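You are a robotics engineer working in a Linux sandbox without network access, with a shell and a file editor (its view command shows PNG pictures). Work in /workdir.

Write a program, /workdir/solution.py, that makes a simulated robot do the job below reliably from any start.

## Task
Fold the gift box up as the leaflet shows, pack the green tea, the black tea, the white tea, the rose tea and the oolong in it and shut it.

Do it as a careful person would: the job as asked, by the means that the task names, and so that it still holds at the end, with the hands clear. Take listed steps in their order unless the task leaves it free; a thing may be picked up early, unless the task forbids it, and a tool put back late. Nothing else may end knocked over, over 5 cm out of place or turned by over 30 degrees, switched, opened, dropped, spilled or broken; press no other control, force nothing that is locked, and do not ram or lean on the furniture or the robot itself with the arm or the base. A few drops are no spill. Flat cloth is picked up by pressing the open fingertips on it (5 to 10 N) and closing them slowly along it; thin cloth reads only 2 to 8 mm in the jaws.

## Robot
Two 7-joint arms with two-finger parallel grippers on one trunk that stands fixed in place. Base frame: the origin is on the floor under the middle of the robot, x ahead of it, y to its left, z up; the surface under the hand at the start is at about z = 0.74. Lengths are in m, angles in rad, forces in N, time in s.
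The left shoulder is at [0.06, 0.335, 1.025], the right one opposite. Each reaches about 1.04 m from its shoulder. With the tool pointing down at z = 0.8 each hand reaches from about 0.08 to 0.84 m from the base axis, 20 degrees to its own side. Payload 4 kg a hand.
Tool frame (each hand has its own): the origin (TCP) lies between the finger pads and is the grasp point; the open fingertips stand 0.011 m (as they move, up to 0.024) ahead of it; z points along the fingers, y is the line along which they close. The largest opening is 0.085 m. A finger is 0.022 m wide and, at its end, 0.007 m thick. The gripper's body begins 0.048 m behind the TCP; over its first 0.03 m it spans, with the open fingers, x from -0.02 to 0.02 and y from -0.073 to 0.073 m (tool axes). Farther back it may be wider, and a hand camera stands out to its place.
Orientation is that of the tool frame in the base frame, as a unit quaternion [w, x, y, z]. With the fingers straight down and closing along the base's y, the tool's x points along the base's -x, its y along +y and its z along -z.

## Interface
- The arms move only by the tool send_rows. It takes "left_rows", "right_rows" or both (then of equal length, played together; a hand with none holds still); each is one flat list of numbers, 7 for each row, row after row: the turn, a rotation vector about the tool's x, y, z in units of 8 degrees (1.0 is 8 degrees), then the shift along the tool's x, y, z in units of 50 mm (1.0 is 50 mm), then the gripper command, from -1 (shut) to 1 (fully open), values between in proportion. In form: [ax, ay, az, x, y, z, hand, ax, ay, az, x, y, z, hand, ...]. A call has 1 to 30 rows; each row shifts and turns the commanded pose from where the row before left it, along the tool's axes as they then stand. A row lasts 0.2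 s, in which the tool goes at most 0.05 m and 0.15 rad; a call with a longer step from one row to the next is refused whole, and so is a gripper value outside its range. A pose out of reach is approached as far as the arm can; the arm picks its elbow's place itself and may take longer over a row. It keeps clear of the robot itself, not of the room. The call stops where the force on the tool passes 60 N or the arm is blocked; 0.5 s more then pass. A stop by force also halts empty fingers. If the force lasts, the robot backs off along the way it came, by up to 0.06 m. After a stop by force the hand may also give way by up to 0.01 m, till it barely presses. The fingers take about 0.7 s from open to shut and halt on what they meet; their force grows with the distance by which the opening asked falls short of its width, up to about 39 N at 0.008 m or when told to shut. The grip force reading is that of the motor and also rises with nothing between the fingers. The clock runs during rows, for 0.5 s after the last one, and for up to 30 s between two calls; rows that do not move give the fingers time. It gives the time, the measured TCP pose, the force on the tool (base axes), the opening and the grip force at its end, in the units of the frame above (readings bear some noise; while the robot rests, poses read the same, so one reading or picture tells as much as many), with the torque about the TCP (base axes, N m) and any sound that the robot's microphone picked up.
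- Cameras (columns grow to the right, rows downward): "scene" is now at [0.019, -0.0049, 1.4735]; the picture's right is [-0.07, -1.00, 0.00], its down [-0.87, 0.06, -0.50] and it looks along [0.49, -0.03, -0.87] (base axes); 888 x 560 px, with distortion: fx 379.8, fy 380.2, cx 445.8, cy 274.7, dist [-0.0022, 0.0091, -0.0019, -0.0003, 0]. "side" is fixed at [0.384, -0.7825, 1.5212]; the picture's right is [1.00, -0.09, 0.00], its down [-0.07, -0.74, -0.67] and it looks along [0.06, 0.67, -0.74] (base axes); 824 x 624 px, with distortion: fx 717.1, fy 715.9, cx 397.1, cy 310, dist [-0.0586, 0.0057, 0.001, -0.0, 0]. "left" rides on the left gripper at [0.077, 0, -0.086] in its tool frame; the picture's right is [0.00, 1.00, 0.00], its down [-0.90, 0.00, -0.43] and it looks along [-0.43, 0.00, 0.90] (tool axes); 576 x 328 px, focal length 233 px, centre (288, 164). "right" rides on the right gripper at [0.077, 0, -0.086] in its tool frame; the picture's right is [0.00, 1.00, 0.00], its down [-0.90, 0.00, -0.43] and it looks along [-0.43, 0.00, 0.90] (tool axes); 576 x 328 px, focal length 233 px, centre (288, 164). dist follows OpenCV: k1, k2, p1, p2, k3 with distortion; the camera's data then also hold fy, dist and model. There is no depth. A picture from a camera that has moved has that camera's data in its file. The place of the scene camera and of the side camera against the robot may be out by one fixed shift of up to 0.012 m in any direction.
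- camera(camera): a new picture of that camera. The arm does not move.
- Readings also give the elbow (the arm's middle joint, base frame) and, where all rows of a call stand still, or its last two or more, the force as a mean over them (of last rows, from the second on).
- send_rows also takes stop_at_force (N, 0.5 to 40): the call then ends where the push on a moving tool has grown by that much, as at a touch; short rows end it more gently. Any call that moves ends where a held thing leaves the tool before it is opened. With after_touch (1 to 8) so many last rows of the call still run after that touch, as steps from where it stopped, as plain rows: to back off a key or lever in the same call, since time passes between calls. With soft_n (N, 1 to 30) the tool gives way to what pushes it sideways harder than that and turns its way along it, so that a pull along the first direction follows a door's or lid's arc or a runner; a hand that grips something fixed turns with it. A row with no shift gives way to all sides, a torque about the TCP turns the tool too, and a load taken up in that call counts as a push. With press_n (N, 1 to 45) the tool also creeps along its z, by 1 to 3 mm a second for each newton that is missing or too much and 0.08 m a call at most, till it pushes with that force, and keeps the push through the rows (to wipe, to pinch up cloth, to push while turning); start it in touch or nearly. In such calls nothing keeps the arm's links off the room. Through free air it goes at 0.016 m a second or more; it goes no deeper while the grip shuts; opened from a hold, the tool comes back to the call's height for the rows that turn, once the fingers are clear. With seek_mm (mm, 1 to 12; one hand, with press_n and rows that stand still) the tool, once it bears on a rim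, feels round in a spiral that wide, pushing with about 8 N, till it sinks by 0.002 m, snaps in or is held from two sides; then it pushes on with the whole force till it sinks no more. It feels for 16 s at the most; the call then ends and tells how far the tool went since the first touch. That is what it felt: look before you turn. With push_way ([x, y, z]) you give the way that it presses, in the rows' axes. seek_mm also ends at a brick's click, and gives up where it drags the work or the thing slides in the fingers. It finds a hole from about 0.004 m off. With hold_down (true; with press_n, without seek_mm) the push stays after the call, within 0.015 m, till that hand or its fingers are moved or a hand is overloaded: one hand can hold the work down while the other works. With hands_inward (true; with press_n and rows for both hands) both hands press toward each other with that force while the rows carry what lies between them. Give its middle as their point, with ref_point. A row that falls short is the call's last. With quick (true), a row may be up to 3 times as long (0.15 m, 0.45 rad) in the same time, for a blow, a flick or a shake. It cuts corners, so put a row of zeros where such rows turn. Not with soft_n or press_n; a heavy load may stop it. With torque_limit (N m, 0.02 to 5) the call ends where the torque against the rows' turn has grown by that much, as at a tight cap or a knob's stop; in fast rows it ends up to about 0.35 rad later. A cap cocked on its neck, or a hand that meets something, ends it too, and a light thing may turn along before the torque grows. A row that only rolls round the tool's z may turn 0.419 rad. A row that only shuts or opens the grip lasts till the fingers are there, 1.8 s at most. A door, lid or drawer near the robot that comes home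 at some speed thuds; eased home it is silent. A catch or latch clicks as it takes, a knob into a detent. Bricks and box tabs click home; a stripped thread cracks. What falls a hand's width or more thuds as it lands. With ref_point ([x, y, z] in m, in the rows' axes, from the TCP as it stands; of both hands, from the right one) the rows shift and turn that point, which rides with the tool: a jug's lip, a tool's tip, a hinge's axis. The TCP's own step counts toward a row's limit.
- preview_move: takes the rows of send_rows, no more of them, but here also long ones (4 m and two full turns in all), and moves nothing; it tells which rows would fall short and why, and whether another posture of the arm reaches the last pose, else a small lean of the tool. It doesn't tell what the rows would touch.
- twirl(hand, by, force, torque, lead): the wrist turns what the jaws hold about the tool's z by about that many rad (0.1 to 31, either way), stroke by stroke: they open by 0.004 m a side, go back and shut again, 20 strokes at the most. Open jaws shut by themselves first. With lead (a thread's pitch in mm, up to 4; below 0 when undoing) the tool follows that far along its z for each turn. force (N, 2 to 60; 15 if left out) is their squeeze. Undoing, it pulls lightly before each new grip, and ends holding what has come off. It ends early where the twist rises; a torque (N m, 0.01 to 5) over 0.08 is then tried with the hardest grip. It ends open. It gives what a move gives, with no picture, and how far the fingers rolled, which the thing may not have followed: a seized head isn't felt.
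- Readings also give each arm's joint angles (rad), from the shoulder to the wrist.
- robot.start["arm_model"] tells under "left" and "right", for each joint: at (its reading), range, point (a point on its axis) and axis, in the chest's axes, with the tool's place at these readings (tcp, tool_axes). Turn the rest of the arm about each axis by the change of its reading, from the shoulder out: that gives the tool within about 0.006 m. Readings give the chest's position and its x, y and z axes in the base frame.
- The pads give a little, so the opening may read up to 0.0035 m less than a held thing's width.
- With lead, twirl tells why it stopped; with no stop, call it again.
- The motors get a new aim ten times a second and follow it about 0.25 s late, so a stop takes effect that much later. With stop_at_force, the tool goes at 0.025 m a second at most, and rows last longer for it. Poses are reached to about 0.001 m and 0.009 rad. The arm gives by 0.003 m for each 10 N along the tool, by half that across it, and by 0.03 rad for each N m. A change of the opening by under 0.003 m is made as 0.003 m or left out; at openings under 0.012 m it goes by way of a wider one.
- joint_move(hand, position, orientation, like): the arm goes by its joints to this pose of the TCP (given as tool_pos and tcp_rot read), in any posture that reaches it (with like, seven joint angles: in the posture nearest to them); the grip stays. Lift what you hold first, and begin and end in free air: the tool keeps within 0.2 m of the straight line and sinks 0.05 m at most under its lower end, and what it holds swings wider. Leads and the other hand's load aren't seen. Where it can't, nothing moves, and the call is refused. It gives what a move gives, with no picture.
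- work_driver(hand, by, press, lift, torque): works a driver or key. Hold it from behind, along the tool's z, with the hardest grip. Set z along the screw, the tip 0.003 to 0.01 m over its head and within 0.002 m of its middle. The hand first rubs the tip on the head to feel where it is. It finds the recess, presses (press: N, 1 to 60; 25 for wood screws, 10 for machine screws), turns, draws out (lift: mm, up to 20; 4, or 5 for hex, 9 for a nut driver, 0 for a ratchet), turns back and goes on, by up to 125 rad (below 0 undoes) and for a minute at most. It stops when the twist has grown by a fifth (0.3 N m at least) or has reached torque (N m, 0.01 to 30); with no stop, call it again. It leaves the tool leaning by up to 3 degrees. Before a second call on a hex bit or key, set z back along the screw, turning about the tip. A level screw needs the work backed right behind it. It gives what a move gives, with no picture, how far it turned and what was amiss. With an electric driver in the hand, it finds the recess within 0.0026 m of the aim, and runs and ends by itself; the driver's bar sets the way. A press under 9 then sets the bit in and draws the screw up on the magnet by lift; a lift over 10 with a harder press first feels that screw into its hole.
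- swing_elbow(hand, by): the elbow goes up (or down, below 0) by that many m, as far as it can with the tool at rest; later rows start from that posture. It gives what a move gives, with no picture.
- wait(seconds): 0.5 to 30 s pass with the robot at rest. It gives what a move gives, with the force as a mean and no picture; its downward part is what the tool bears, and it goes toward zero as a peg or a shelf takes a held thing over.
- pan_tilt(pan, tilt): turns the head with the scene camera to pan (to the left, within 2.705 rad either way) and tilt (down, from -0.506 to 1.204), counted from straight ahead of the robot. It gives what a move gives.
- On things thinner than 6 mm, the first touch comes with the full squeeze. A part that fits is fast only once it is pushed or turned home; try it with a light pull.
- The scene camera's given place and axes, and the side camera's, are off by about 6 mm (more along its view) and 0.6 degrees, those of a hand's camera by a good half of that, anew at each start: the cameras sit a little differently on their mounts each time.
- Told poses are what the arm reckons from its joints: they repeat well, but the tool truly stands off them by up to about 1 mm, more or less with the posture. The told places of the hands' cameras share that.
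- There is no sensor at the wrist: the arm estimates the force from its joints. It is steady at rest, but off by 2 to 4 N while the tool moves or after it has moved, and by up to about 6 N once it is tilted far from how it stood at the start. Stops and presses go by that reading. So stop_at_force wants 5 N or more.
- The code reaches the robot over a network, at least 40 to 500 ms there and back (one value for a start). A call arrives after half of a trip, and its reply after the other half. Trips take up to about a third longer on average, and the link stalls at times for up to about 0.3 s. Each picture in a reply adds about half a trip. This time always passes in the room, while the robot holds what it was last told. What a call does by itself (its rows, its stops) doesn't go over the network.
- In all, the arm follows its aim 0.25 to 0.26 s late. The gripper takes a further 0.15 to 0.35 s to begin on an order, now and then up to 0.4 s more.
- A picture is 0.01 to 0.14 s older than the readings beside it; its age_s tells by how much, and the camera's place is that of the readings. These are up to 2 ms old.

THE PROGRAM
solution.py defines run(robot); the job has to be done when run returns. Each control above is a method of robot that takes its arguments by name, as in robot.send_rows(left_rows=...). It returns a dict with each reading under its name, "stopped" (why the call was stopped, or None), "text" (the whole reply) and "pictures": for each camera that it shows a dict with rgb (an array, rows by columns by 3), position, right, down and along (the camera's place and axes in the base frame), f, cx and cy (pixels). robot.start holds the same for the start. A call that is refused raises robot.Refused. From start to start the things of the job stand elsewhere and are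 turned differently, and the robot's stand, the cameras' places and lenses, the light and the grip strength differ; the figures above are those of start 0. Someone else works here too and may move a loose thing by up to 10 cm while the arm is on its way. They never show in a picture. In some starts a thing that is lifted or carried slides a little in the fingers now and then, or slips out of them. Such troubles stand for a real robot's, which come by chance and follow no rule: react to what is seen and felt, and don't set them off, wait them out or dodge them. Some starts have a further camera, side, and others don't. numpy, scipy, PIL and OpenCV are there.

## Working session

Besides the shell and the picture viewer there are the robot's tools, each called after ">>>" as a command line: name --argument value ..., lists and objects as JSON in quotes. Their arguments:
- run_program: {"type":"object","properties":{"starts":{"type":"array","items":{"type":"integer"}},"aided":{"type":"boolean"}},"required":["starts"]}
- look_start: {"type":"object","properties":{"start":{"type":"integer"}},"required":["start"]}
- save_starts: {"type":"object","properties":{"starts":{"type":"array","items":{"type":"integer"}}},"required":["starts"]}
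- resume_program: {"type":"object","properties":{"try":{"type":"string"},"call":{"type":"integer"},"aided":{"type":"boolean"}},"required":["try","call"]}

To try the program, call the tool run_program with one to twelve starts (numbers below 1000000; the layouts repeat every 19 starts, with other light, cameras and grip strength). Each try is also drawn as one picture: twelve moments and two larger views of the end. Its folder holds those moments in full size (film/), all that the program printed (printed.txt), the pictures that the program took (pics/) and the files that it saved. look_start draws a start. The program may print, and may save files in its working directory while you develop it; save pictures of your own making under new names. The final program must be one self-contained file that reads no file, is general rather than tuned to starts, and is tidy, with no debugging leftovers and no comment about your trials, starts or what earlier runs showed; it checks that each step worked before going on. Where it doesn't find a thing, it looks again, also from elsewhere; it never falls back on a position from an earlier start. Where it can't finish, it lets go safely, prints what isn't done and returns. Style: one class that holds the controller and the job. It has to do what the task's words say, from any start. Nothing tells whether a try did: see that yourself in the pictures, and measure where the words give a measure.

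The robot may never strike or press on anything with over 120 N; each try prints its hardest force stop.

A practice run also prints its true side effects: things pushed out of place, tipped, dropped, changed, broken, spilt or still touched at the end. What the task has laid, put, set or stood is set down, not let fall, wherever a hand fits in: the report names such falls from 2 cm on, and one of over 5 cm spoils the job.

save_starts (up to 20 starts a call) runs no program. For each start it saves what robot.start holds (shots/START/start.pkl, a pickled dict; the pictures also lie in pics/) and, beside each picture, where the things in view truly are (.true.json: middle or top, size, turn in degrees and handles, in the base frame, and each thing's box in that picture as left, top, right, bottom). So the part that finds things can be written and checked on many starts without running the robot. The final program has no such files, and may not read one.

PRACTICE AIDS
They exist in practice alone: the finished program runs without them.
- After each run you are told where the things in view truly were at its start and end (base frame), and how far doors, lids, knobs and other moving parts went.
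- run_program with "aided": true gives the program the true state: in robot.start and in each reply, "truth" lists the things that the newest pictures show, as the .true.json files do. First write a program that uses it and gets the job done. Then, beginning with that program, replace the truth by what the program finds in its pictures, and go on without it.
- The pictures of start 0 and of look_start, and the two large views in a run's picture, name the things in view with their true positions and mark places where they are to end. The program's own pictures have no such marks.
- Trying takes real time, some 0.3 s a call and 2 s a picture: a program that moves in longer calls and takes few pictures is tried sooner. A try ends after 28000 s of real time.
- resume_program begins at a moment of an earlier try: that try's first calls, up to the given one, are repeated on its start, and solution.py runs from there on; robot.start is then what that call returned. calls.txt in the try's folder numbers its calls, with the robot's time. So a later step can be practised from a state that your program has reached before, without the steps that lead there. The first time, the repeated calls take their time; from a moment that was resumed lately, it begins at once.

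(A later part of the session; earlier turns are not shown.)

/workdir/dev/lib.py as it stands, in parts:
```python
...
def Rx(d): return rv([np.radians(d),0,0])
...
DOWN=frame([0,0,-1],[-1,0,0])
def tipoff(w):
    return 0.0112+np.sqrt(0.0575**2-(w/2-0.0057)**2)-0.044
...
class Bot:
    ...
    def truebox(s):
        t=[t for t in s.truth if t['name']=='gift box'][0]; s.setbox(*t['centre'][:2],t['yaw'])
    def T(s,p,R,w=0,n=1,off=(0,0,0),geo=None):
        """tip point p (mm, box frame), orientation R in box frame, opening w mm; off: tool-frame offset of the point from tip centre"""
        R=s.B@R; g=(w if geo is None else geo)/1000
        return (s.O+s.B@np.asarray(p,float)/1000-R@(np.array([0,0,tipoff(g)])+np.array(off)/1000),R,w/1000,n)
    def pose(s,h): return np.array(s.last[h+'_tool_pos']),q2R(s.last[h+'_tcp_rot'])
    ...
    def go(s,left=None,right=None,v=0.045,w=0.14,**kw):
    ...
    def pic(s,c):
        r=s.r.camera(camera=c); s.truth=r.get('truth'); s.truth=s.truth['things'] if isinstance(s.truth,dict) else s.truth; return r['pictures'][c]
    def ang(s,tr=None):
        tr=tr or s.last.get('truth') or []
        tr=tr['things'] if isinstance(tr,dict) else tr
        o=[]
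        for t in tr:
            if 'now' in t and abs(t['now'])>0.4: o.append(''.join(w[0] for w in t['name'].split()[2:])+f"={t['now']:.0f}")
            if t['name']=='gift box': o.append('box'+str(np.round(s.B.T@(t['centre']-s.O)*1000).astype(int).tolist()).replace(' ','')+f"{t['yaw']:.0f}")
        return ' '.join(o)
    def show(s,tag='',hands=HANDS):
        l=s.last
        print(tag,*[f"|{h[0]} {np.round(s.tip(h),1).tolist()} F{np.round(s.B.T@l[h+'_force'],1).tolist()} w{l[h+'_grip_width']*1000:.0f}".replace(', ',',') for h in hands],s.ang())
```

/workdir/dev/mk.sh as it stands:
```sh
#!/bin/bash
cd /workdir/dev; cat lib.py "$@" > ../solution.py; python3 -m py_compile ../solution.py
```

>>> run_program --starts '[0]' --aided true

```text
start 0: the program ran to its end; ended at 61 s after 34 calls; force stops 0; side effects: gb box is still touched; picture: runs/009_start0/film.png
truly, at the start (base frame, m): gift box middle [0.417, -0.114, 0.741], turned -75.0 degrees; green tea middle [0.407, 0.112, 0.748], turned 142.0 degrees; gift box inside top [0.419, -0.114, 0.743], turned -75.0 degrees; black tea middle [0.443, 0.186, 0.748], turned -170.0 degrees; white tea middle [0.486, 0.273, 0.748], turned -89.0 degrees; rose tea middle [0.55, -0.322, 0.748], turned -137.0 degrees; oolong middle [0.39, -0.39, 0.748], turned -135.0 degrees; gift box right back ear middle [0.546, -0.196, 0.741], turned to 0.0 degrees (shut 90.0, open 0.0); gift box right side middle [0.447, -0.223, 0.741], turned to 0.0 degrees (shut 90.0, open 0.0); gift box right lid wing middle [0.641, -0.16, 0.741], turned to 0.0 degrees (shut 90.0, open 0.0); gift box back wall middle [0.517, -0.087, 0.741], turned to -0.0 degrees (shut 90.0, open 0.0); gift box left lid wing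 middle [0.587, 0.039, 0.741], turned to 0.0 degrees (shut 90.0, open 0.0); gift box left back ear middle [0.486, 0.022, 0.741], turned to 0.0 degrees (shut 90.0, open 0.0); gift box right front ear middle [0.345, -0.251, 0.741], turned to -0.0 degrees (shut 90.0, open 0.0); gift box lid middle [0.611, -0.061, 0.741], turned to 0.0 degrees (shut 90.0, open 0.0); gift box left side middle [0.387, -0.005, 0.741], turned to 0.0 degrees (shut 90.0, open 0.0)
truly, at the end (base frame, m): gift box middle [0.418, -0.115, 0.741], turned -75.0 degrees; green tea middle [0.407, 0.112, 0.748], turned 142.0 degrees; gift box inside top [0.42, -0.115, 0.743], turned -75.0 degrees; black tea middle [0.443, 0.186, 0.748], turned -170.0 degrees; white tea middle [0.486, 0.273, 0.748], turned -89.0 degrees; rose tea middle [0.55, -0.322, 0.748], turned -137.0 degrees; oolong middle [0.39, -0.39, 0.748], turned -135.0 degrees; gift box right side middle [0.447, -0.225, 0.742], turned to 0.0 degrees (shut 90.0, open 0.0); gift box left side middle [0.389, -0.006, 0.742], turned to 0.0 degrees (shut 90.0, open 0.0); gift box right back ear middle [0.546, -0.198, 0.742], turned to 0.0 degrees (shut 90.0, open 0.0); gift box left back ear middle [0.488, 0.02, 0.742], turned to 0.0 degrees (shut 90.0, open 0.0); gift box right front ear middle [0.345, -0.252, 0.742], turned to 0.0 degrees (shut 90.0, open 0.0); gift box left front ear middle [0.287, -0.033, 0.742], turned to 0.0 degrees (shut 90.0, open 0.0); gift box front wall middle [0.318, -0.142, 0.742], turned to 0.0 degrees (shut 90.0, open 0.0); gift box back wall middle [0.518, -0.089, 0.742], turned to 0.0 degrees (shut 90.0, open 0.0); gift box wall top middle [0.294, -0.148, 0.742], turned to -0.0 degrees (shut 90.0, open 0.0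)
truly, parts that move: gift box right back ear turns from 90 (shut) to 0 (open) degrees: 0 at the start, 0 to 0 on the way, 0 at the end; gift box right side turns from 90 (shut) to 0 (open) degrees: 0 at the start, 0 to 0.1 on the way, 0 at the end; gift box right lid wing turns from 90 (shut) to 0 (open) degrees: 0 at the start, 0 to 0 on the way, 0 at the end; gift box back wall turns from 90 (shut) to 0 (open) degrees: -0 at the start, -0 to -0 on the way, 0 at the end; gift box left lid wing turns from 90 (shut) to 0 (open) degrees: 0 at the start, 0 to 0 on the way, 0 at the end; gift box left back ear turns from 90 (shut) to 0 (open) degrees: 0 at the start, 0 to 0 on the way, 0 at the end; gift box right front ear turns from 90 (shut) to 0 (open) degrees: -0 at the start, -0 to -0 on the way, 0 at the end; gift box lid turns from 90 (shut) to 0 (open) degrees: 0 at the start, 0 to 0 on the way, 0 at the end
 |l [-0.2,60.0,3.8] F[-1.0,6.4,20.3] w0 |r [-0.3,-150.4,-0.1] F[-0.0,-0.1,-0.5] w0 box[0,0,1]-75
push |r [0.0,-145.5,-0.0] F[1.3,-11.1,-0.4] w0 box[0,0,1]-75
20 |r [0.2,-137.7,12.0] F[0.6,-0.8,0.0] w0 box[0,0,1]-75
40 |r [-0.2,-132.8,25.2] F[1.0,-0.1,-1.2] w0 box[0,0,1]-75
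60 |r [0.0,-122.6,31.9] F[-0.1,0.0,0.3] w0 box[0,0,1]-75
70 |r [0.2,-116.1,33.6] F[-0.4,0.0,-0.6] w0 box[0,0,1]-75
80 |r [-0.4,-110.2,35.2] F[0.2,0.3,-0.3] w0 box[0,0,1]-75
90 |r [-0.2,-103.9,35.6] F[-0.2,-0.6,-0.1] w0 box[0,0,1]-75
   released |r [0.0,-149.2,35.5] F[0.6,0.3,-0.3] w0 box[0,0,1]-75
100 |r [-0.2,-97.1,35.7] F[1.7,-0.5,-1.0] w0 box[0,0,1]-75
   released |r [-0.0,-142.6,35.7] F[0.6,0.6,-0.5] w0 box[0,0,1]-75
110 |r [-0.2,-91.8,34.7] F[1.1,-0.2,-0.5] w0 box[0,-1,1]-75
   released |r [-0.6,-136.4,34.9] F[0.8,0.2,-1.6] w0 box[0,-1,1]-75
120 |r [0.2,-86.2,32.4] F[0.0,0.5,0.9] w0 box[0,-1,1]-75
   released |r [0.3,-131.0,31.5] F[-0.4,-0.4,0.8] w0 box[0,-1,1]-75
135 |r [-0.1,-78.5,26.8] F[-0.6,0.3,-1.5] w0 box[0,-1,1]-75
   released |r [-0.1,-124.1,27.0] F[-0.2,0.6,-0.9] w0 box[0,-1,1]-75
150 |r [-0.1,-72.8,19.9] F[1.0,-0.5,-0.9] w0 box[0,-1,1]-75
   released |r [-0.1,-117.3,20.1] F[0.3,0.4,-1.0] w0 box[1,-1,1]-75
wait |r [-0.1,-117.3,19.9] F[0.4,0.3,-0.8] w0 box[1,-1,1]-75
wait |r [-0.1,-117.3,19.9] F[0.4,0.2,-0.8] w0 box[1,-1,1]-75
wait |r [-0.1,-117.3,19.9] F[0.4,0.2,-0.9] w0 box[1,-1,1]-75
```

```bash
cd /workdir/dev; cat > e5.py <<'E'
def run(robot):
    b=Bot(robot); b.pic('scene'); b.truebox(); T=b.T
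    L=Rx(-30)@DOWN; W=60; E=(0,-W/2,0)
    def P(y,z,t,n=1): return T([0,y,z],Rx(t)@DOWN,W,off=E,n=n)
    b.go(left=[T([0,70,60],L)],right=[P(-140,60,0)])
    b.go(left=[T([0,70,6],L)],right=[P(-140,10,0)])
    b.go(left=[T([0,70,-5],L)],v=0.004); b.pic('side'); b.show()
    H=('right',)
    for t in (5,15,25,35):
      for y in (-132,-130):
        b.go(right=[P(-140,6,t),P(-140,-1,t,2)]); 
        p,R=b.pose('right'); e=b.B.T@(p+R@[0,-b.last['right_grip_width']/2,tipoff(b.last['right_grip_width'])]-b.O)*1000
        b.go(right=[P(-140,e[2],t),P(y,e[2],t,n=2)]); b.show((t,y,e.round(1)),H)
        b.go(right=[P(y,7,t,n=2)]); b.show(' up',H)
        b.go(right=[P(-140,7,t)]); b.show(' off',H)
E
./mk.sh e5.py
```

```text
(no output)
```

>>> run_program --starts '[0]' --aided true

```text
start 0: the program ran to its end; ended at 39 s after 37 calls; force stops 0; side effects: gb box is still touched; picture: runs/010_start0/film.png
truly, at the start (base frame, m): gift box middle [0.417, -0.114, 0.741], turned -75.0 degrees; green tea middle [0.407, 0.112, 0.748], turned 142.0 degrees; gift box inside top [0.419, -0.114, 0.743], turned -75.0 degrees; black tea middle [0.443, 0.186, 0.748], turned -170.0 degrees; white tea middle [0.486, 0.273, 0.748], turned -89.0 degrees; rose tea middle [0.55, -0.322, 0.748], turned -137.0 degrees; oolong middle [0.39, -0.39, 0.748], turned -135.0 degrees; gift box right back ear middle [0.546, -0.196, 0.741], turned to 0.0 degrees (shut 90.0, open 0.0); gift box right side middle [0.447, -0.223, 0.741], turned to 0.0 degrees (shut 90.0, open 0.0); gift box right lid wing middle [0.641, -0.16, 0.741], turned to 0.0 degrees (shut 90.0, open 0.0); gift box back wall middle [0.517, -0.087, 0.741], turned to -0.0 degrees (shut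 90.0, open 0.0); gift box left lid wing middle [0.587, 0.039, 0.741], turned to 0.0 degrees (shut 90.0, open 0.0); gift box left back ear middle [0.486, 0.022, 0.741], turned to 0.0 degrees (shut 90.0, open 0.0); gift box right front ear middle [0.345, -0.251, 0.741], turned to -0.0 degrees (shut 90.0, open 0.0); gift box lid middle [0.611, -0.061, 0.741], turned to 0.0 degrees (shut 90.0, open 0.0); gift box left side middle [0.387, -0.005, 0.741], turned to 0.0 degrees (shut 90.0, open 0.0)
truly, at the end (base frame, m): gift box middle [0.417, -0.115, 0.741], turned -75.0 degrees; green tea middle [0.407, 0.112, 0.748], turned 142.0 degrees; gift box inside top [0.419, -0.114, 0.743], turned -75.0 degrees; black tea middle [0.443, 0.186, 0.748], turned -170.0 degrees; white tea middle [0.486, 0.273, 0.748], turned -89.0 degrees; rose tea middle [0.55, -0.322, 0.748], turned -137.0 degrees; oolong middle [0.39, -0.39, 0.748], turned -135.0 degrees; gift box left side middle [0.388, -0.006, 0.742], turned to 0.6 degrees (shut 90.0, open 0.0); gift box right side middle [0.447, -0.224, 0.741], turned to -0.0 degrees (shut 90.0, open 0.0); gift box left back ear middle [0.487, 0.021, 0.742], turned to 0.0 degrees (shut 90.0, open 0.0); gift box right back ear middle [0.546, -0.197, 0.742], turned to 0.0 degrees (shut 90.0, open 0.0); gift box right front ear middle [0.345, -0.251, 0.742], turned to 0.0 degrees (shut 90.0, open 0.0); gift box left front ear middle [0.286, -0.033, 0.742], turned to 0.0 degrees (shut 90.0, open 0.0); gift box back wall middle [0.517, -0.088, 0.742], turned to 0.1 degrees (shut 90.0, open 0.0); gift box front wall middle [0.317, -0.142, 0.742], turned to 0.0 degrees (shut 90.0, open 0.0); gift box wall top middle [0.293, -0.148, 0.742],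 turned to -0.0 degrees (shut 90.0, open 0.0)
truly, parts that move: gift box right back ear turns from 90 (shut) to 0 (open) degrees: 0 at the start, 0 to 0 on the way, 0 at the end; gift box right side turns from 90 (shut) to 0 (open) degrees: 0 at the start, 0 to 6.4 on the way, -0 at the end; gift box right lid wing turns from 90 (shut) to 0 (open) degrees: 0 at the start, 0 to 0 on the way, 0 at the end; gift box back wall turns from 90 (shut) to 0 (open) degrees: -0 at the start, -0 to 0.2 on the way, 0.1 at the end; gift box left lid wing turns from 90 (shut) to 0 (open) degrees: 0 at the start, 0 to 0 on the way, 0 at the end; gift box left back ear turns from 90 (shut) to 0 (open) degrees: 0 at the start, 0 to 0 on the way, 0 at the end; gift box right front ear turns from 90 (shut) to 0 (open) degrees: -0 at the start, -0 to -0 on the way, 0 at the end; gift box lid turns from 90 (shut) to 0 (open) degrees: 0 at the start, 0 to 0 on the way, 0 at the end
 |l [0.6,69.5,3.6] F[-0.3,5.6,18.7] w0 |r [-0.6,-109.4,10.4] F[1.3,0.9,-0.4] w60 box[0,0,1]-75
(5, -132, array([   0.3, -140.1,    0.5])) |r [0.2,-104.1,3.1] F[2.9,-2.2,-1.1] w61 box[0,0,1]-75
 up |r [-0.3,-103.6,9.6] F[2.3,-1.4,-3.1] w61 box[0,0,2]-75 rs=6
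 off |r [-0.2,-108.9,10.0] F[1.6,2.6,-0.2] w60 box[0,0,1]-75 rs=0 ls=0
(5, -130, array([   0.1, -139.8,    0.4])) |r [-0.2,-103.7,2.9] F[1.7,-5.3,-1.2] w61 box[0,0,1]-75 rs=0 ls=0
 up |r [-0.3,-103.6,9.6] F[1.7,-6.7,-2.1] w61 box[0,0,2]-75 rs=6 ls=1
 off |r [-0.2,-108.8,10.7] F[1.5,0.3,-0.2] w60 box[0,0,1]-75 ls=1
(15, -132, array([  -0.5, -140.1,    1.3])) |r [0.2,-103.5,11.1] F[-0.2,-1.8,3.8] w61 box[0,0,1]-75 ls=1
 up |r [-0.3,-102.1,15.1] F[0.1,0.9,0.4] w60 box[0,0,1]-75 ls=1
 off |r [-0.6,-110.6,15.9] F[0.6,2.0,0.0] w60 box[0,0,1]-75 ls=1
(15, -130, array([   0.7, -140.1,    1.3])) |r [-0.3,-104.4,9.1] F[1.1,-4.9,-0.1] w61 box[0,-1,1]-75 ls=1
 up |r [-0.5,-104.1,14.6] F[1.4,-4.4,-2.0] w61 box[0,0,2]-75 rs=6 ls=1
 off |r [0.3,-111.0,15.3] F[0.7,1.2,1.3] w60 box[0,-1,1]-75 rs=1 ls=1
(25, -132, array([  -0.2, -141.9,    1.1])) |r [1.1,-106.3,15.1] F[0.5,-4.1,1.5] w61 box[0,-1,1]-75 rs=0 ls=1
 up |r [0.3,-104.7,19.8] F[-0.1,0.7,-1.2] w60 box[0,-1,1]-75 rs=1 ls=1
 off |r [-0.7,-112.5,20.5] F[0.8,0.4,-1.8] w60 box[0,-1,1]-75 rs=1 ls=1
(25, -130, array([  -0.3, -141.9,    1.4])) |r [0.1,-106.1,15.1] F[-1.4,-7.1,2.6] w61 box[0,-1,1]-75 rs=1 ls=1
 up |r [0.1,-106.0,18.9] F[-1.0,-6.8,-1.8] w61 box[0,-1,2]-75 rs=5 ls=1
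 off |r [-0.1,-112.1,20.0] F[-0.2,0.6,1.0] w60 box[0,-1,1]-75 rs=1 ls=1
(35, -132, array([   0.1, -141.3,    1.1])) |r [0.2,-109.0,20.3] F[0.3,-1.7,3.0] w60 box[0,-1,1]-75 rs=0 ls=1
 up |r [-0.1,-107.1,24.1] F[0.6,0.7,-0.9] w60 box[0,-1,1]-75 ls=1
 off |r [-0.1,-115.3,24.9] F[1.0,1.7,-1.0] w60 box[0,-1,1]-75 ls=1
(35, -130, array([  -0.2, -142.7,    0.6])) |r [0.3,-107.1,20.0] F[0.4,-0.7,3.5] w61 box[0,-1,1]-75 ls=1
 up |r [-0.1,-105.4,24.0] F[0.9,1.7,-0.7] w60 box[0,-1,1]-75 ls=1
 off |r [-0.5,-115.6,24.5] F[0.2,2.8,-0.1] w60 box[0,-1,1]-75 ls=1
```

```bash
cd /workdir/dev; cat > e5.py <<'E'
def run(robot):
    b=Bot(robot); b.pic('scene'); b.truebox(); T=b.T
    L=Rx(-35)@DOWN; W=40; E=(0,-W/2,0)
    def P(y,z,t=3,n=1): return T([0,y,z],Rx(t)@DOWN,W,off=E,n=n)
    b.go(left=[T([0,40,60],L)],right=[P(-140,60,0)])
    b.go(left=[T([0,40,6],L)],right=[P(-140,10,0)])
    b.go(left=[T([0,40,-5],L)],v=0.004); b.pic('side'); b.show()
    H=('right',)
    def arc(a,r,t=3): 
        c,s=np.cos(np.radians(a)),np.sin(np.radians(a)); return P(-91.5-r*c-1.5*s,1.2+r*s-1.5*c,t)
    b.go(right=[P(-140,-0.5,n=2),P(-129,-0.3,n=3)]); b.show('push',H)
    b.go(right=[arc(10,37.5),arc(20,38,8)]); b.show('20',H)
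    b.go(right=[arc(30,38,15),arc(40,38,25)]); b.show('40',H); b.pic('side')
    b.go(right=[arc(50,38,30),arc(60,36,35)]); b.show('60',H)
    for a in (70,80,90,100,110,120,135,150):
        b.go(right=[arc(a,30,max(-10,95-a))],v=0.01); b.show(a,H)
        p=b.cmd['right']
        if a>=90:
            b.go(right=[arc(a-50,33,max(-10,95-a)+30)],v=0.02); b.show('   released',H)
            if a in (90,150): b.pic('side')
            if a<150: b.go(right=[p],v=0.02)
    for i in range(3):
        b.last=robot.wait(seconds=10); b.show('wait',H)
E
./mk.sh e5.py
```

```text
(no output)
```

>>> run_program --starts '[0]' --aided true

```text
start 0: the program ran to its end; ended at 65 s after 34 calls; force stops 0; side effects: gb box is still touched; picture: runs/011_start0/film.png
truly, at the start (base frame, m): gift box middle [0.417, -0.114, 0.741], turned -75.0 degrees; green tea middle [0.407, 0.112, 0.748], turned 142.0 degrees; gift box inside top [0.419, -0.114, 0.743], turned -75.0 degrees; black tea middle [0.443, 0.186, 0.748], turned -170.0 degrees; white tea middle [0.486, 0.273, 0.748], turned -89.0 degrees; rose tea middle [0.55, -0.322, 0.748], turned -137.0 degrees; oolong middle [0.39, -0.39, 0.748], turned -135.0 degrees; gift box right back ear middle [0.546, -0.196, 0.741], turned to 0.0 degrees (shut 90.0, open 0.0); gift box right side middle [0.447, -0.223, 0.741], turned to 0.0 degrees (shut 90.0, open 0.0); gift box right lid wing middle [0.641, -0.16, 0.741], turned to 0.0 degrees (shut 90.0, open 0.0); gift box back wall middle [0.517, -0.087, 0.741], turned to -0.0 degrees (shut 90.0, open 0.0); gift box left lid wing middle [0.587, 0.039, 0.741], turned to 0.0 degrees (shut 90.0, open 0.0); gift box left back ear middle [0.486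, 0.022, 0.741], turned to 0.0 degrees (shut 90.0, open 0.0); gift box right front ear middle [0.345, -0.251, 0.741], turned to -0.0 degrees (shut 90.0, open 0.0); gift box lid middle [0.611, -0.061, 0.741], turned to 0.0 degrees (shut 90.0, open 0.0); gift box left side middle [0.387, -0.005, 0.741], turned to 0.0 degrees (shut 90.0, open 0.0)
truly, at the end (base frame, m): gift box middle [0.417, -0.114, 0.741], turned -75.0 degrees; green tea middle [0.407, 0.112, 0.748], turned 142.0 degrees; gift box inside top [0.419, -0.114, 0.743], turned -75.0 degrees; black tea middle [0.443, 0.186, 0.748], turned -170.0 degrees; white tea middle [0.486, 0.273, 0.748], turned -89.0 degrees; rose tea middle [0.55, -0.322, 0.748], turned -137.0 degrees; oolong middle [0.39, -0.39, 0.748], turned -135.0 degrees; gift box left side middle [0.388, -0.005, 0.742], turned to 0.0 degrees (shut 90.0, open 0.0); gift box right side middle [0.447, -0.224, 0.742], turned to 0.0 degrees (shut 90.0, open 0.0); gift box front wall middle [0.318, -0.142, 0.742], turned to 0.0 degrees (shut 90.0, open 0.0); gift box back wall middle [0.517, -0.087, 0.741], turned to 0.0 degrees (shut 90.0, open 0.0); gift box left back ear middle [0.487, 0.021, 0.742], turned to 0.0 degrees (shut 90.0, open 0.0); gift box left front ear middle [0.286, -0.033, 0.742], turned to -0.0 degrees (shut 90.0, open 0.0); gift box right back ear middle [0.546, -0.196, 0.742], turned to 0.0 degrees (shut 90.0, open 0.0); gift box right front ear middle [0.345, -0.251, 0.742], turned to 0.0 degrees (shut 90.0, open 0.0); gift box wall top middle [0.294, -0.148, 0.742], turned to -0.0 degrees (shut 90.0, open 0.0)
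truly, parts that move: gift box right back ear turns from 90 (shut) to 0 (open) degrees: 0 at the start, 0 to 0 on the way, 0 at the end; gift box right side turns from 90 (shut) to 0 (open) degrees: 0 at the start, 0 to 0.1 on the way, 0 at the end; gift box right lid wing turns from 90 (shut) to 0 (open) degrees: 0 at the start, 0 to 0 on the way, 0 at the end; gift box back wall turns from 90 (shut) to 0 (open) degrees: -0 at the start, -0 to -0 on the way, 0 at the end; gift box left lid wing turns from 90 (shut) to 0 (open) degrees: 0 at the start, 0 to 0 on the way, 0 at the end; gift box left back ear turns from 90 (shut) to 0 (open) degrees: 0 at the start, 0 to 0 on the way, 0 at the end; gift box right front ear turns from 90 (shut) to 0 (open) degrees: -0 at the start, -0 to -0 on the way, 0 at the end; gift box lid turns from 90 (shut) to 0 (open) degrees: 0 at the start, 0 to 0 on the way, 0 at the end
 |l [-0.7,39.6,4.1] F[-1.2,4.7,19.6] w0 |r [0.1,-120.1,10.5] F[1.5,1.6,-1.4] w40 box[0,0,1]-75
push |r [-0.2,-114.2,1.6] F[1.6,-8.4,2.2] w42 box[0,0,1]-75
  STOP stopped in row 2 (right hand): the held thing left the tool; the commanded pose is now the measured one
20 |r [-0.1,-108.4,15.3] F[1.1,0.9,0.1] w40 box[0,0,1]-75
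40 |r [0.4,-104.4,32.9] F[1.4,1.7,0.4] w40 box[0,0,1]-75
60 |r [0.1,-94.7,42.7] F[-0.0,1.9,-0.8] w40 box[0,0,1]-75
70 |r [0.2,-86.1,36.9] F[1.4,2.1,-0.7] w40 box[0,0,1]-75
80 |r [-0.4,-79.1,35.4] F[0.5,0.3,0.1] w40 box[0,0,1]-75
90 |r [-0.3,-73.8,32.6] F[0.6,0.4,-0.1] w40 box[0,0,1]-75
   released |r [0.3,-102.5,33.0] F[-1.7,2.8,0.3] w40 box[0,0,1]-75
100 |r [0.3,-68.7,29.5] F[0.5,-0.3,-0.8] w40 box[0,0,1]-75
   released |r [0.4,-96.1,34.9] F[0.3,2.1,0.7] w40 box[0,0,1]-75
110 |r [0.1,-63.6,25.9] F[0.9,1.6,-0.2] w40 box[0,0,1]-75
   released |r [0.9,-91.1,36.6] F[-0.7,0.2,0.9] w40 box[0,0,1]-75
120 |r [-0.2,-58.9,24.2] F[-0.1,0.1,-2.1] w40 box[0,0,1]-75
   released |r [0.4,-85.8,39.4] F[0.7,0.0,-0.9] w40 box[0,0,1]-75
135 |r [-0.2,-52.1,19.4] F[0.1,-1.2,0.1] w40 box[0,0,1]-75
   released |r [-0.5,-78.0,41.3] F[-0.4,-0.1,-0.1] w40 box[0,0,1]-75
150 |r [-0.4,-46.8,14.0] F[1.5,1.6,-0.6] w40 box[0,0,1]-75
   released |r [-0.1,-69.0,40.7] F[0.1,-0.1,0.1] w40 box[0,0,1]-75
wait |r [-0.1,-69.0,40.1] F[-0.1,-0.5,0.3] w40 box[0,0,1]-75
wait |r [-0.1,-69.0,40.1] F[-0.2,-0.6,0.3] w40 box[0,0,1]-75
wait |r [-0.1,-69.0,40.1] F[-0.2,-0.6,0.3] w40 box[0,0,1]-75
```

```bash
cd /workdir/dev; cat > e5.py <<'E'
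def run(robot):
    b=Bot(robot); b.pic('scene'); b.truebox(); T=b.T
    L=Rx(-40)@DOWN; W=40; E=(0,-W/2,0)
    def P(y,z,t=0,n=1): return T([0,y,z],Rx(t)@DOWN,W,off=E,n=n)
    b.go(left=[T([0,0,60],L)],right=[P(-140,60,0)])
    b.go(left=[T([0,0,6],L)],right=[P(-140,10,0)])
    b.go(left=[T([0,0,-5],L)],v=0.004); b.pic('side'); b.show()
    def sh(tag):
        p,R=b.pose('right'); w=b.last['right_grip_width']; e=b.B.T@(p+R@[0,-w/2,tipoff(w)]-b.O)*1000
        print(tag,e.round(1),(b.B.T@b.last['right_force']).round(1),round(w*1000,1),b.ang())
    def arc(a,r,t=0): 
        c,s=np.cos(np.radians(a)),np.sin(np.radians(a)); return P(-91.5-r*c-1.5*s,1.2+r*s-1.5*c,t)
    b.go(right=[P(-140,-0.5,n=2)]); sh('down')
    b.go(right=[P(-127,-0.5,n=3)]); sh('push')
    for a in (4,8,12,16,20,24,28,34,40,50):
        b.go(right=[arc(a,35.5,a*0.3)]); sh(a)
        if a==20: b.pic('right')
    b.pic('side')
E
./mk.sh e5.py
```

```text
(no output)
```

>>> run_program --starts '[0]' --aided true

```text
start 0: the program ran to its end; ended at 15 s after 19 calls; force stops 0; side effects: gb box is still touched; picture: runs/012_start0/film.png
truly, at the start (base frame, m): gift box middle [0.417, -0.114, 0.741], turned -75.0 degrees; green tea middle [0.407, 0.112, 0.748], turned 142.0 degrees; gift box inside top [0.419, -0.114, 0.743], turned -75.0 degrees; black tea middle [0.443, 0.186, 0.748], turned -170.0 degrees; white tea middle [0.486, 0.273, 0.748], turned -89.0 degrees; rose tea middle [0.55, -0.322, 0.748], turned -137.0 degrees; oolong middle [0.39, -0.39, 0.748], turned -135.0 degrees; gift box right back ear middle [0.546, -0.196, 0.741], turned to 0.0 degrees (shut 90.0, open 0.0); gift box right side middle [0.447, -0.223, 0.741], turned to 0.0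 degrees (shut 90.0, open 0.0); gift box right lid wing middle [0.641, -0.16, 0.741], turned to 0.0 degrees (shut 90.0, open 0.0); gift box back wall middle [0.517, -0.087, 0.741], turned to -0.0 degrees (shut 90.0, open 0.0); gift box left lid wing middle [0.587, 0.039, 0.741], turned to 0.0 degrees (shut 90.0, open 0.0); gift box left back ear middle [0.486, 0.022, 0.741], turned to 0.0 degrees (shut 90.0, open 0.0); gift box right front ear middle [0.345, -0.251, 0.741], turned to -0.0 degrees (shut 90.0, open 0.0); gift box lid middle [0.611, -0.061, 0.741], turned to 0.0 degrees (shut 90.0, open 0.0); gift box left side middle [0.387, -0.005, 0.741], turned to 0.0 degrees (shut 90.0, open 0.0)
truly, at the end (base frame, m): gift box middle [0.417, -0.114, 0.741], turned -75.0 degrees; green tea middle [0.407, 0.112, 0.748], turned 142.0 degrees; gift box inside top [0.419, -0.114, 0.743], turned -75.0 degrees; black tea middle [0.443, 0.186, 0.748], turned -170.0 degrees; white tea middle [0.486, 0.273, 0.748], turned -89.0 degrees; rose tea middle [0.55, -0.322, 0.748], turned -137.0 degrees; oolong middle [0.39, -0.39, 0.748], turned -135.0 degrees; gift box right side middle [0.447, -0.224, 0.741], turned to 0.0 degrees (shut 90.0, open 0.0); gift box left side middle [0.388, -0.005, 0.741], turned to 0.0 degrees (shut 90.0, open 0.0); gift box front wall middle [0.318, -0.142, 0.742], turned to 0.0 degrees (shut 90.0, open 0.0); gift box back wall middle [0.517, -0.087, 0.741], turned to 0.0 degrees (shut 90.0, open 0.0); gift box right back ear middle [0.546, -0.197, 0.742], turned to 0.0 degrees (shut 90.0, open 0.0); gift box right front ear middle [0.345, -0.251, 0.742], turned to 0.0 degrees (shut 90.0, open 0.0); gift box wall top middle [0.294, -0.148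, 0.742], turned to -0.0 degrees (shut 90.0, open 0.0); gift box left back ear middle [0.487, 0.021, 0.741], turned to 0.0 degrees (shut 90.0, open 0.0); gift box left front ear middle [0.286, -0.033, 0.742], turned to 0.0 degrees (shut 90.0, open 0.0)
truly, parts that move: gift box right back ear turns from 90 (shut) to 0 (open) degrees: 0 at the start, 0 to 0 on the way, 0 at the end; gift box right side turns from 90 (shut) to 0 (open) degrees: 0 at the start, 0 to 0 on the way, 0 at the end; gift box right lid wing turns from 90 (shut) to 0 (open) degrees: 0 at the start, 0 to 0 on the way, 0 at the end; gift box back wall turns from 90 (shut) to 0 (open) degrees: -0 at the start, -0 to -0 on the way, 0 at the end; gift box left lid wing turns from 90 (shut) to 0 (open) degrees: 0 at the start, 0 to 0 on the way, 0 at the end; gift box left back ear turns from 90 (shut) to 0 (open) degrees: 0 at the start, 0 to 0 on the way, 0 at the end; gift box right front ear turns from 90 (shut) to 0 (open) degrees: -0 at the start, -0 to -0 on the way, 0 at the end; gift box lid turns from 90 (shut) to 0 (open) degrees: 0 at the start, 0 to 0 on the way, 0 at the end
 |l [-0.5,-0.1,5.2] F[-1.7,6.5,20.7] w0 |r [-0.3,-119.9,10.4] F[1.4,1.8,-1.7] w40 box[0,0,1]-75
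down [  -0.3 -139.9    2.4] [-0.2  1.8  4.8] 40.3 box[0,0,1]-75
push [   0.4 -129.7    3. ] [ 1.  -2.1  5.1] 40.7 box[0,0,1]-75
4 [  -0.4 -126.6    3.3] [ 1.7  1.6 -0.5] 39.9 box[0,0,1]-75
8 [  -0.  -126.6    4.7] [ 2.1  1.8 -0.9] 39.9 box[0,0,1]-75
12 [  -0.4 -125.9    7.5] [ 1.2  1.8 -0.3] 39.9 box[0,0,1]-75
16 [  -0.  -125.8   10. ] [ 1.2  1.3 -1.1] 39.9 box[0,0,1]-75
20 [  -0.5 -125.3   12.2] [ 1.3  1.1 -0.8] 39.9 box[0,0,1]-75
24 [  -0.2 -124.3   14.7] [ 1.1  1.  -0.9] 39.9 box[0,0,1]-75
28 [   0.1 -123.2   16.6] [ 0.5  0.7 -0.8] 39.9 box[0,0,1]-75
34 [  -0.3 -121.2   20.3] [-0.5  1.3  0. ] 39.9 box[0,0,1]-75
40 [  -0.3 -119.7   23.9] [0.1 0.4 0.4] 39.9 box[0,0,1]-75
50 [  -0.2 -115.    27.9] [ 0.2  0.  -0.8] 39.9 box[0,0,1]-75
```

```bash
cd /workdir/dev; cat > e5.py <<'E'
def run(robot):
    b=Bot(robot); b.pic('scene'); b.truebox(); T=b.T
    L=Rx(-40)@DOWN; W=65; E=(0,-W/2,0)
    def P(y,z,t=5,n=1): return T([0,y,z],Rx(t)@DOWN,W,off=E,n=n)
    b.go(left=[T([0,35,60],L)],right=[P(-140,60)])
    b.go(left=[T([0,35,6],L)],right=[P(-140,10)])
    b.go(left=[T([0,35,-5],L)],v=0.004); b.pic('side'); b.show()
    def sh(tag):
        p,R=b.pose('right'); w=b.last['right_grip_width']; e=b.B.T@(p+R@[0,-w/2,tipoff(w)]-b.O)*1000
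        print(tag,e.round(1),(b.B.T@b.last['right_force']).round(1),round(w*1000,1),b.ang())
    def arc(a,r,t=5): 
        c,s=np.cos(np.radians(a)),np.sin(np.radians(a)); return P(-91.5-r*c-1.5*s,1.2+r*s-1.5*c,t)
    b.go(right=[P(-140,-0.3,n=2)]); sh('down')
    b.go(right=[P(-128,-0.3,n=3)]); sh('push')
    for a in (4,8,12,16,20,24,28,34,40,50,60):
        b.go(right=[arc(a,36.5,5+a*0.3)]); sh(a)
    b.pic('side')
    for a in (70,80,90,100,110,120,135,150):
        b.go(right=[arc(a,30,max(-10,95-a))],v=0.01); sh(a)
        p=b.cmd['right']
        if a>=90:
            b.go(right=[arc(a-50,33,max(-10,95-a)+30)],v=0.02); sh('   released')
            if a in (90,150): b.pic('side')
            if a<150: b.go(right=[p],v=0.02)
    for i in range(3):
        b.last=robot.wait(seconds=10); sh('wait')
E
./mk.sh e5.py
```

```text
(no output)
```

>>> run_program --starts '[0]' --aided true

```text
start 0: the program ran to its end; ended at 73 s after 43 calls; force stops 0; side effects: gb box is still touched; picture: runs/013_start0/film.png
truly, at the start (base frame, m): gift box middle [0.417, -0.114, 0.741], turned -75.0 degrees; green tea middle [0.407, 0.112, 0.748], turned 142.0 degrees; gift box inside top [0.419, -0.114, 0.743], turned -75.0 degrees; black tea middle [0.443, 0.186, 0.748], turned -170.0 degrees; white tea middle [0.486, 0.273, 0.748], turned -89.0 degrees; rose tea middle [0.55, -0.322, 0.748], turned -137.0 degrees; oolong middle [0.39, -0.39, 0.748], turned -135.0 degrees; gift box right back ear middle [0.546, -0.196, 0.741], turned to 0.0 degrees (shut 90.0, open 0.0); gift box right side middle [0.447, -0.223, 0.741], turned to 0.0 degrees (shut 90.0, open 0.0); gift box right lid wing middle [0.641, -0.16, 0.741], turned to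 0.0 degrees (shut 90.0, open 0.0); gift box back wall middle [0.517, -0.087, 0.741], turned to -0.0 degrees (shut 90.0, open 0.0); gift box left lid wing middle [0.587, 0.039, 0.741], turned to 0.0 degrees (shut 90.0, open 0.0); gift box left back ear middle [0.486, 0.022, 0.741], turned to 0.0 degrees (shut 90.0, open 0.0); gift box right front ear middle [0.345, -0.251, 0.741], turned to -0.0 degrees (shut 90.0, open 0.0); gift box lid middle [0.611, -0.061, 0.741], turned to 0.0 degrees (shut 90.0, open 0.0); gift box left side middle [0.387, -0.005, 0.741], turned to 0.0 degrees (shut 90.0, open 0.0)
truly, at the end (base frame, m): gift box middle [0.418, -0.115, 0.741], turned -75.0 degrees; green tea middle [0.407, 0.112, 0.748], turned 142.0 degrees; gift box inside top [0.419, -0.115, 0.743], turned -75.0 degrees; black tea middle [0.443, 0.186, 0.748], turned -170.0 degrees; white tea middle [0.486, 0.273, 0.748], turned -89.0 degrees; rose tea middle [0.55, -0.322, 0.748], turned -137.0 degrees; oolong middle [0.39, -0.39, 0.748], turned -135.0 degrees; gift box left side middle [0.389, -0.006, 0.741], turned to 0.0 degrees (shut 90.0, open 0.0); gift box right side middle [0.447, -0.225, 0.742], turned to 0.0 degrees (shut 90.0, open 0.0); gift box front wall middle [0.318, -0.142, 0.742], turned to 0.0 degrees (shut 90.0, open 0.0); gift box back wall middle [0.518, -0.089, 0.741], turned to 0.0 degrees (shut 90.0, open 0.0); gift box left back ear middle [0.488, 0.02, 0.742], turned to 0.0 degrees (shut 90.0, open 0.0); gift box left front ear middle [0.287, -0.034, 0.742], turned to 0.0 degrees (shut 90.0, open 0.0); gift box right back ear middle [0.546, -0.198, 0.742], turned to 0.0 degrees (shut 90.0, open 0.0); gift box right front ear middle [0.345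, -0.252, 0.742], turned to 0.0 degrees (shut 90.0, open 0.0); gift box wall top middle [0.294, -0.149, 0.742], turned to -0.0 degrees (shut 90.0, open 0.0)
truly, parts that move: gift box right back ear turns from 90 (shut) to 0 (open) degrees: 0 at the start, 0 to 0 on the way, 0 at the end; gift box right side turns from 90 (shut) to 0 (open) degrees: 0 at the start, 0 to 14.5 on the way, 0 at the end; gift box right lid wing turns from 90 (shut) to 0 (open) degrees: 0 at the start, 0 to 0 on the way, 0 at the end; gift box back wall turns from 90 (shut) to 0 (open) degrees: -0 at the start, -0 to -0 on the way, 0 at the end; gift box left lid wing turns from 90 (shut) to 0 (open) degrees: 0 at the start, 0 to 0 on the way, 0 at the end; gift box left back ear turns from 90 (shut) to 0 (open) degrees: 0 at the start, 0 to 0 on the way, 0 at the end; gift box right front ear turns from 90 (shut) to 0 (open) degrees: -0 at the start, -0 to -0 on the way, 0 at the end; gift box lid turns from 90 (shut) to 0 (open) degrees: 0 at the start, 0 to 0 on the way, 0 at the end
 |l [0.1,35.1,5.2] F[-0.8,5.2,21.3] w0 |r [-0.3,-107.3,13.1] F[1.4,0.9,-1.7] w65 box[0,0,1]-75
down [  -0.3 -139.5    0.5] [1.  0.6 1.4] 65.5 box[0,0,1]-75
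push [  -0.2 -134.7    0.7] [ 2.4 -9.5  0.3] 66.8 box[0,0,1]-75
4 [  -0.1 -134.5    2.8] [ 3.4 -7.1 -0.6] 66.4 box[0,0,1]-75 rs=3
8 [  -0.4 -134.     4.6] [ 3.9 -7.4 -2. ] 66.4 box[0,0,1]-75 rs=5
12 [  -0.2 -133.6    7.9] [ 3.  -6.9 -1.5] 66.4 box[0,0,1]-75 rs=10
16 [  -0.3 -133.1    9.5] [ 0.9 -6.6 -2.7] 66.4 box[0,0,1]-75 rs=12
20 [  -0.4 -132.3   11.6] [ 1.9 -8.4 -2.7] 66.4 box[0,0,1]-75 rs=14
24 [  -0.2 -125.4   15.3] [-0.2 -0.8  0.5] 65.1 box[0,0,1]-75
28 [   0.5 -124.6   17.8] [-0.  -0.1  0.1] 65.1 box[0,0,1]-75
34 [  -0.3 -122.2   21.2] [-0.7  0.1  0.3] 65.1 box[0,0,1]-75
40 [   0.8 -120.3   24.1] [ 0.5 -0.2  0.3] 65.1 box[0,0,1]-75
50 [   0.2 -115.3   29.1] [-0.3 -0.1 -0.6] 65.1 box[0,0,1]-75
60 [  -0.2 -110.7   32.5] [-0.3  0.5  0.4] 65.1 box[0,0,1]-75
70 [  -0.1 -102.9   29.5] [0.1 0.1 1. ] 65.1 box[0,-1,1]-75
80 [ -0.1 -98.2  31.1] [ 0.3  0.3 -1.4] 65.1 box[0,-1,1]-75
90 [  0.2 -92.3  31.3] [ 0.4  0.1 -1.8] 65.1 box[0,-1,1]-75
   released [   0.3 -117.5   21.8] [-0.4  2.4  0.8] 65.1 box[0,-1,1]-75
100 [ -0.3 -86.8  32.3] [-0.4 -2.3 -0.2] 65.1 box[0,-1,1]-75
   released [   0.3 -113.4   25.8] [-1.1  1.5 -0.7] 65.1 box[0,-1,1]-75
110 [ -0.6 -82.9  29.4] [ 1.3 -0.6 -1.5] 65.1 box[0,-1,1]-75
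   released [  -0.1 -108.5   29.6] [ 0.   0.9 -0.6] 65.1 box[0,-1,1]-75
120 [ -0.2 -77.6  27.9] [ 2.2  0.  -1. ] 65.1 box[0,-1,1]-75
   released [   0.  -103.9   32.6] [-0.5 -0.5 -0.1] 65.1 box[0,-1,1]-75
135 [  0.3 -72.   24.2] [-0.3 -1.9 -0.5] 65.1 box[1,-1,1]-75
   released [ -0.1 -95.6  34.2] [ 0.2  0.6 -1.2] 65.1 box[1,-1,1]-75
150 [  0.8 -69.9  19.2] [ 0.5 -8.   5.2] 65.5 box[1,-1,1]-75
   released [ -0. -87.  34.] [ 1.6  0.4 -1.1] 65.1 box[1,-1,1]-75
wait [  0.1 -87.2  33.9] [ 1.5  0.3 -1. ] 65.1 box[1,-1,1]-75
wait [ -0.  -87.1  33.9] [ 1.5  0.3 -1.1] 65.1 box[1,-1,1]-75
wait [ -0.  -87.1  33.9] [ 1.5  0.3 -1.1] 65.1 box[1,-1,1]-75
```

```bash
cd /workdir/dev; sed -i 's/T(\[0,35,-5\],L)/T([0,35,-9],L)/; s/P(-128,-0.3,n=3)/P(-123,-0.3,n=3)/; s/for a in (4,8,12,16,20,24,28,34,40,50,60):/for a in (8,16,22,28,34,40,50,60):/; s/arc(a,36.5,5+a\*0.3)/arc(a,31.5+max(0,a-30)*0.1,5+a*0.3)/' e5.py; ./mk.sh e5.py
```

```text
(no output)
```

>>> run_program --starts '[0]' --aided true

```text
start 0: the program ran to its end; ended at 70 s after 40 calls; force stops 0; side effects: gb box is still touched; gb box right side is still touched; picture: runs/014_start0/film.png
truly, at the start (base frame, m): gift box middle [0.417, -0.114, 0.741], turned -75.0 degrees; green tea middle [0.407, 0.112, 0.748], turned 142.0 degrees; gift box inside top [0.419, -0.114, 0.743], turned -75.0 degrees; black tea middle [0.443, 0.186, 0.748], turned -170.0 degrees; white tea middle [0.486, 0.273, 0.748], turned -89.0 degrees; rose tea middle [0.55, -0.322, 0.748], turned -137.0 degrees; oolong middle [0.39, -0.39, 0.748], turned -135.0 degrees; gift box right back ear middle [0.546, -0.196, 0.741], turned to 0.0 degrees (shut 90.0, open 0.0); gift box right side middle [0.447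, -0.223, 0.741], turned to 0.0 degrees (shut 90.0, open 0.0); gift box right lid wing middle [0.641, -0.16, 0.741], turned to 0.0 degrees (shut 90.0, open 0.0); gift box back wall middle [0.517, -0.087, 0.741], turned to -0.0 degrees (shut 90.0, open 0.0); gift box left lid wing middle [0.587, 0.039, 0.741], turned to 0.0 degrees (shut 90.0, open 0.0); gift box left back ear middle [0.486, 0.022, 0.741], turned to 0.0 degrees (shut 90.0, open 0.0); gift box right front ear middle [0.345, -0.251, 0.741], turned to -0.0 degrees (shut 90.0, open 0.0); gift box lid middle [0.611, -0.061, 0.741], turned to 0.0 degrees (shut 90.0, open 0.0); gift box left side middle [0.387, -0.005, 0.741], turned to 0.0 degrees (shut 90.0, open 0.0)
truly, at the end (base frame, m): gift box middle [0.418, -0.115, 0.741], turned -75.0 degrees; green tea middle [0.407, 0.112, 0.748], turned 142.0 degrees; gift box inside top [0.42, -0.115, 0.743], turned -75.0 degrees; black tea middle [0.443, 0.186, 0.748], turned -170.0 degrees; white tea middle [0.486, 0.273, 0.748], turned -89.0 degrees; rose tea middle [0.55, -0.322, 0.748], turned -137.0 degrees; oolong middle [0.39, -0.39, 0.748], turned -135.0 degrees; gift box right side middle [0.441, -0.2, 0.763], turned to 99.4 degrees (shut 90.0, open 0.0); gift box left side middle [0.388, -0.006, 0.741], turned to 0.0 degrees (shut 90.0, open 0.0); gift box right back ear middle [0.54, -0.174, 0.763], turned to -1.0 degrees (shut 90.0, open 0.0); gift box right front ear middle [0.339, -0.228, 0.763], turned to -1.0 degrees (shut 90.0, open 0.0); gift box back wall middle [0.518, -0.088, 0.741], turned to 0.0 degrees (shut 90.0, open 0.0); gift box front wall middle [0.318, -0.142, 0.742], turned to 0.0 degrees (shut 90.0, open 0.0); gift box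 left back ear middle [0.488, 0.021, 0.742], turned to 0.0 degrees (shut 90.0, open 0.0); gift box left front ear middle [0.287, -0.033, 0.742], turned to 0.0 degrees (shut 90.0, open 0.0); gift box wall top middle [0.294, -0.148, 0.742], turned to -0.0 degrees (shut 90.0, open 0.0)
truly, parts that move: gift box right back ear turns from 90 (shut) to 0 (open) degrees: 0 at the start, -1.8 to 0 on the way, -1 at the end; gift box right side turns from 90 (shut) to 0 (open) degrees: 0 at the start, 0 to 135.7 on the way, 99.4 at the end; gift box right lid wing turns from 90 (shut) to 0 (open) degrees: 0 at the start, 0 to 0 on the way, 0 at the end; gift box back wall turns from 90 (shut) to 0 (open) degrees: -0 at the start, -0 to -0 on the way, 0 at the end; gift box left lid wing turns from 90 (shut) to 0 (open) degrees: 0 at the start, 0 to 0 on the way, 0 at the end; gift box left back ear turns from 90 (shut) to 0 (open) degrees: 0 at the start, 0 to 0 on the way, 0 at the end; gift box right front ear turns from 90 (shut) to 0 (open) degrees: -0 at the start, -1.8 to -0 on the way, -1 at the end; gift box lid turns from 90 (shut) to 0 (open) degrees: 0 at the start, 0 to 0 on the way, 0 at the end
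 |l [0.1,35.1,5.3] F[-1.8,7.3,29.3] w0 |r [-0.4,-107.2,13.1] F[1.4,0.9,-1.7] w65 box[0,0,1]-75
down [  -0.3 -139.     0.4] [1.4 0.6 0.7] 65.1 box[0,0,1]-75
push [  -0.3 -134.4    0.5] [  2.  -15.    0.2] 67.6 box[0,0,1]-75
8 [  -0.2 -134.     5. ] [  1.8 -13.6  -1.1] 67.2 box[0,0,1]-75 rs=6
16 [  -0.3 -133.2    8.6] [  1.2 -13.7  -1.3] 67.2 box[0,0,1]-75 rs=11
22 [  -0.3 -132.2   12.7] [  0.2 -15.2  -1.1] 67.6 box[0,0,1]-75 rs=16
28 [  -0.1 -131.2   15.4] [  1.  -13.8  -1.4] 67.6 box[0,0,1]-75 rs=20
34 [  -0.3 -129.4   19.3] [  1.5 -13.   -0.7] 67.6 box[0,0,1]-75 rs=26
40 [  -0.4 -127.4   22.8] [  0.2 -13.    0.9] 67.2 box[0,0,1]-75 rs=31
50 [  -0.3 -123.5   28.1] [  0.3 -12.3   3.3] 67.2 box[0,0,1]-75 rs=39
60 [  -0.5 -118.4   33.2] [ -2.5 -10.8   6.8] 67.2 box[0,0,1]-75 rs=49
70 [  -0.4 -115.7   35.5] [ -4.9 -15.8  15. ] 68.0 box[0,0,1]-75 rs=54
80 [  -0.1 -108.3   40. ] [ -4.4 -13.5  20.1] 68.0 box[0,0,1]-75 rs=65
90 [   0.  -100.1   42.5] [-3.1 -8.3 21.5] 68.0 box[0,0,1]-75 rs=77
   released [   0.3 -125.8   24.8] [-1.9 -8.1  9. ] 67.2 box[0,0,1]-75 rs=32
100 [  0.7 -92.   43.7] [-2.4 -3.9 21.5] 68.0 box[0,0,1]-75 rs=88
   released [  -0.3 -113.5   26.1] [-0.7 -0.3  0.6] 65.5 box[0,0,1]-75 rs=54
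110 [ -0.5 -85.6  30.5] [ 0.2 -5.2 -3.8] 65.9 box[0,0,1]-75 rs=104
   released [  -0.5 -109.2   28.8] [-0.6 -0.  -0.7] 65.5 box[0,0,1]-75 rs=62
120 [ -1.7 -81.   27.9] [-0.9 -7.7  0.4] 65.9 box[0,0,1]-75 rs=114
   released [   0.  -104.1   31.6] [1.1 1.  0.1] 65.5 box[1,0,1]-75 rs=70
135 [ -0.9 -73.6  24.3] [ 0.2 -4.   0.7] 65.9 box[1,0,1]-75 rs=129
   released [ -0.1 -95.3  33.7] [0.9 2.  0.4] 65.5 box[1,0,1]-75 rs=86
150 [ -0.4 -71.6  21.9] [-2.2 -9.1  9.3] 66.8 box[1,0,1]-75 rs=136 rbe=-2 rfe=-2
   released [ -0.3 -86.9  34.3] [2.2 0.6 1. ] 65.5 box[1,0,1]-75 rs=100 rbe=-1 rfe=-1
wait [ -0.7 -87.6  33.7] [ 2.1 -0.3  1. ] 65.5 box[1,-1,1]-75 rs=99 rbe=-1 rfe=-1
wait [ -0.7 -87.6  33.7] [ 2.  -0.3  0.9] 65.5 box[1,-1,1]-75 rs=99 rbe=-1 rfe=-1
wait [ -0.7 -87.6  33.7] [ 1.9 -0.4  0.8] 65.5 box[1,-1,1]-75 rs=99 rbe=-1 rfe=-1
```

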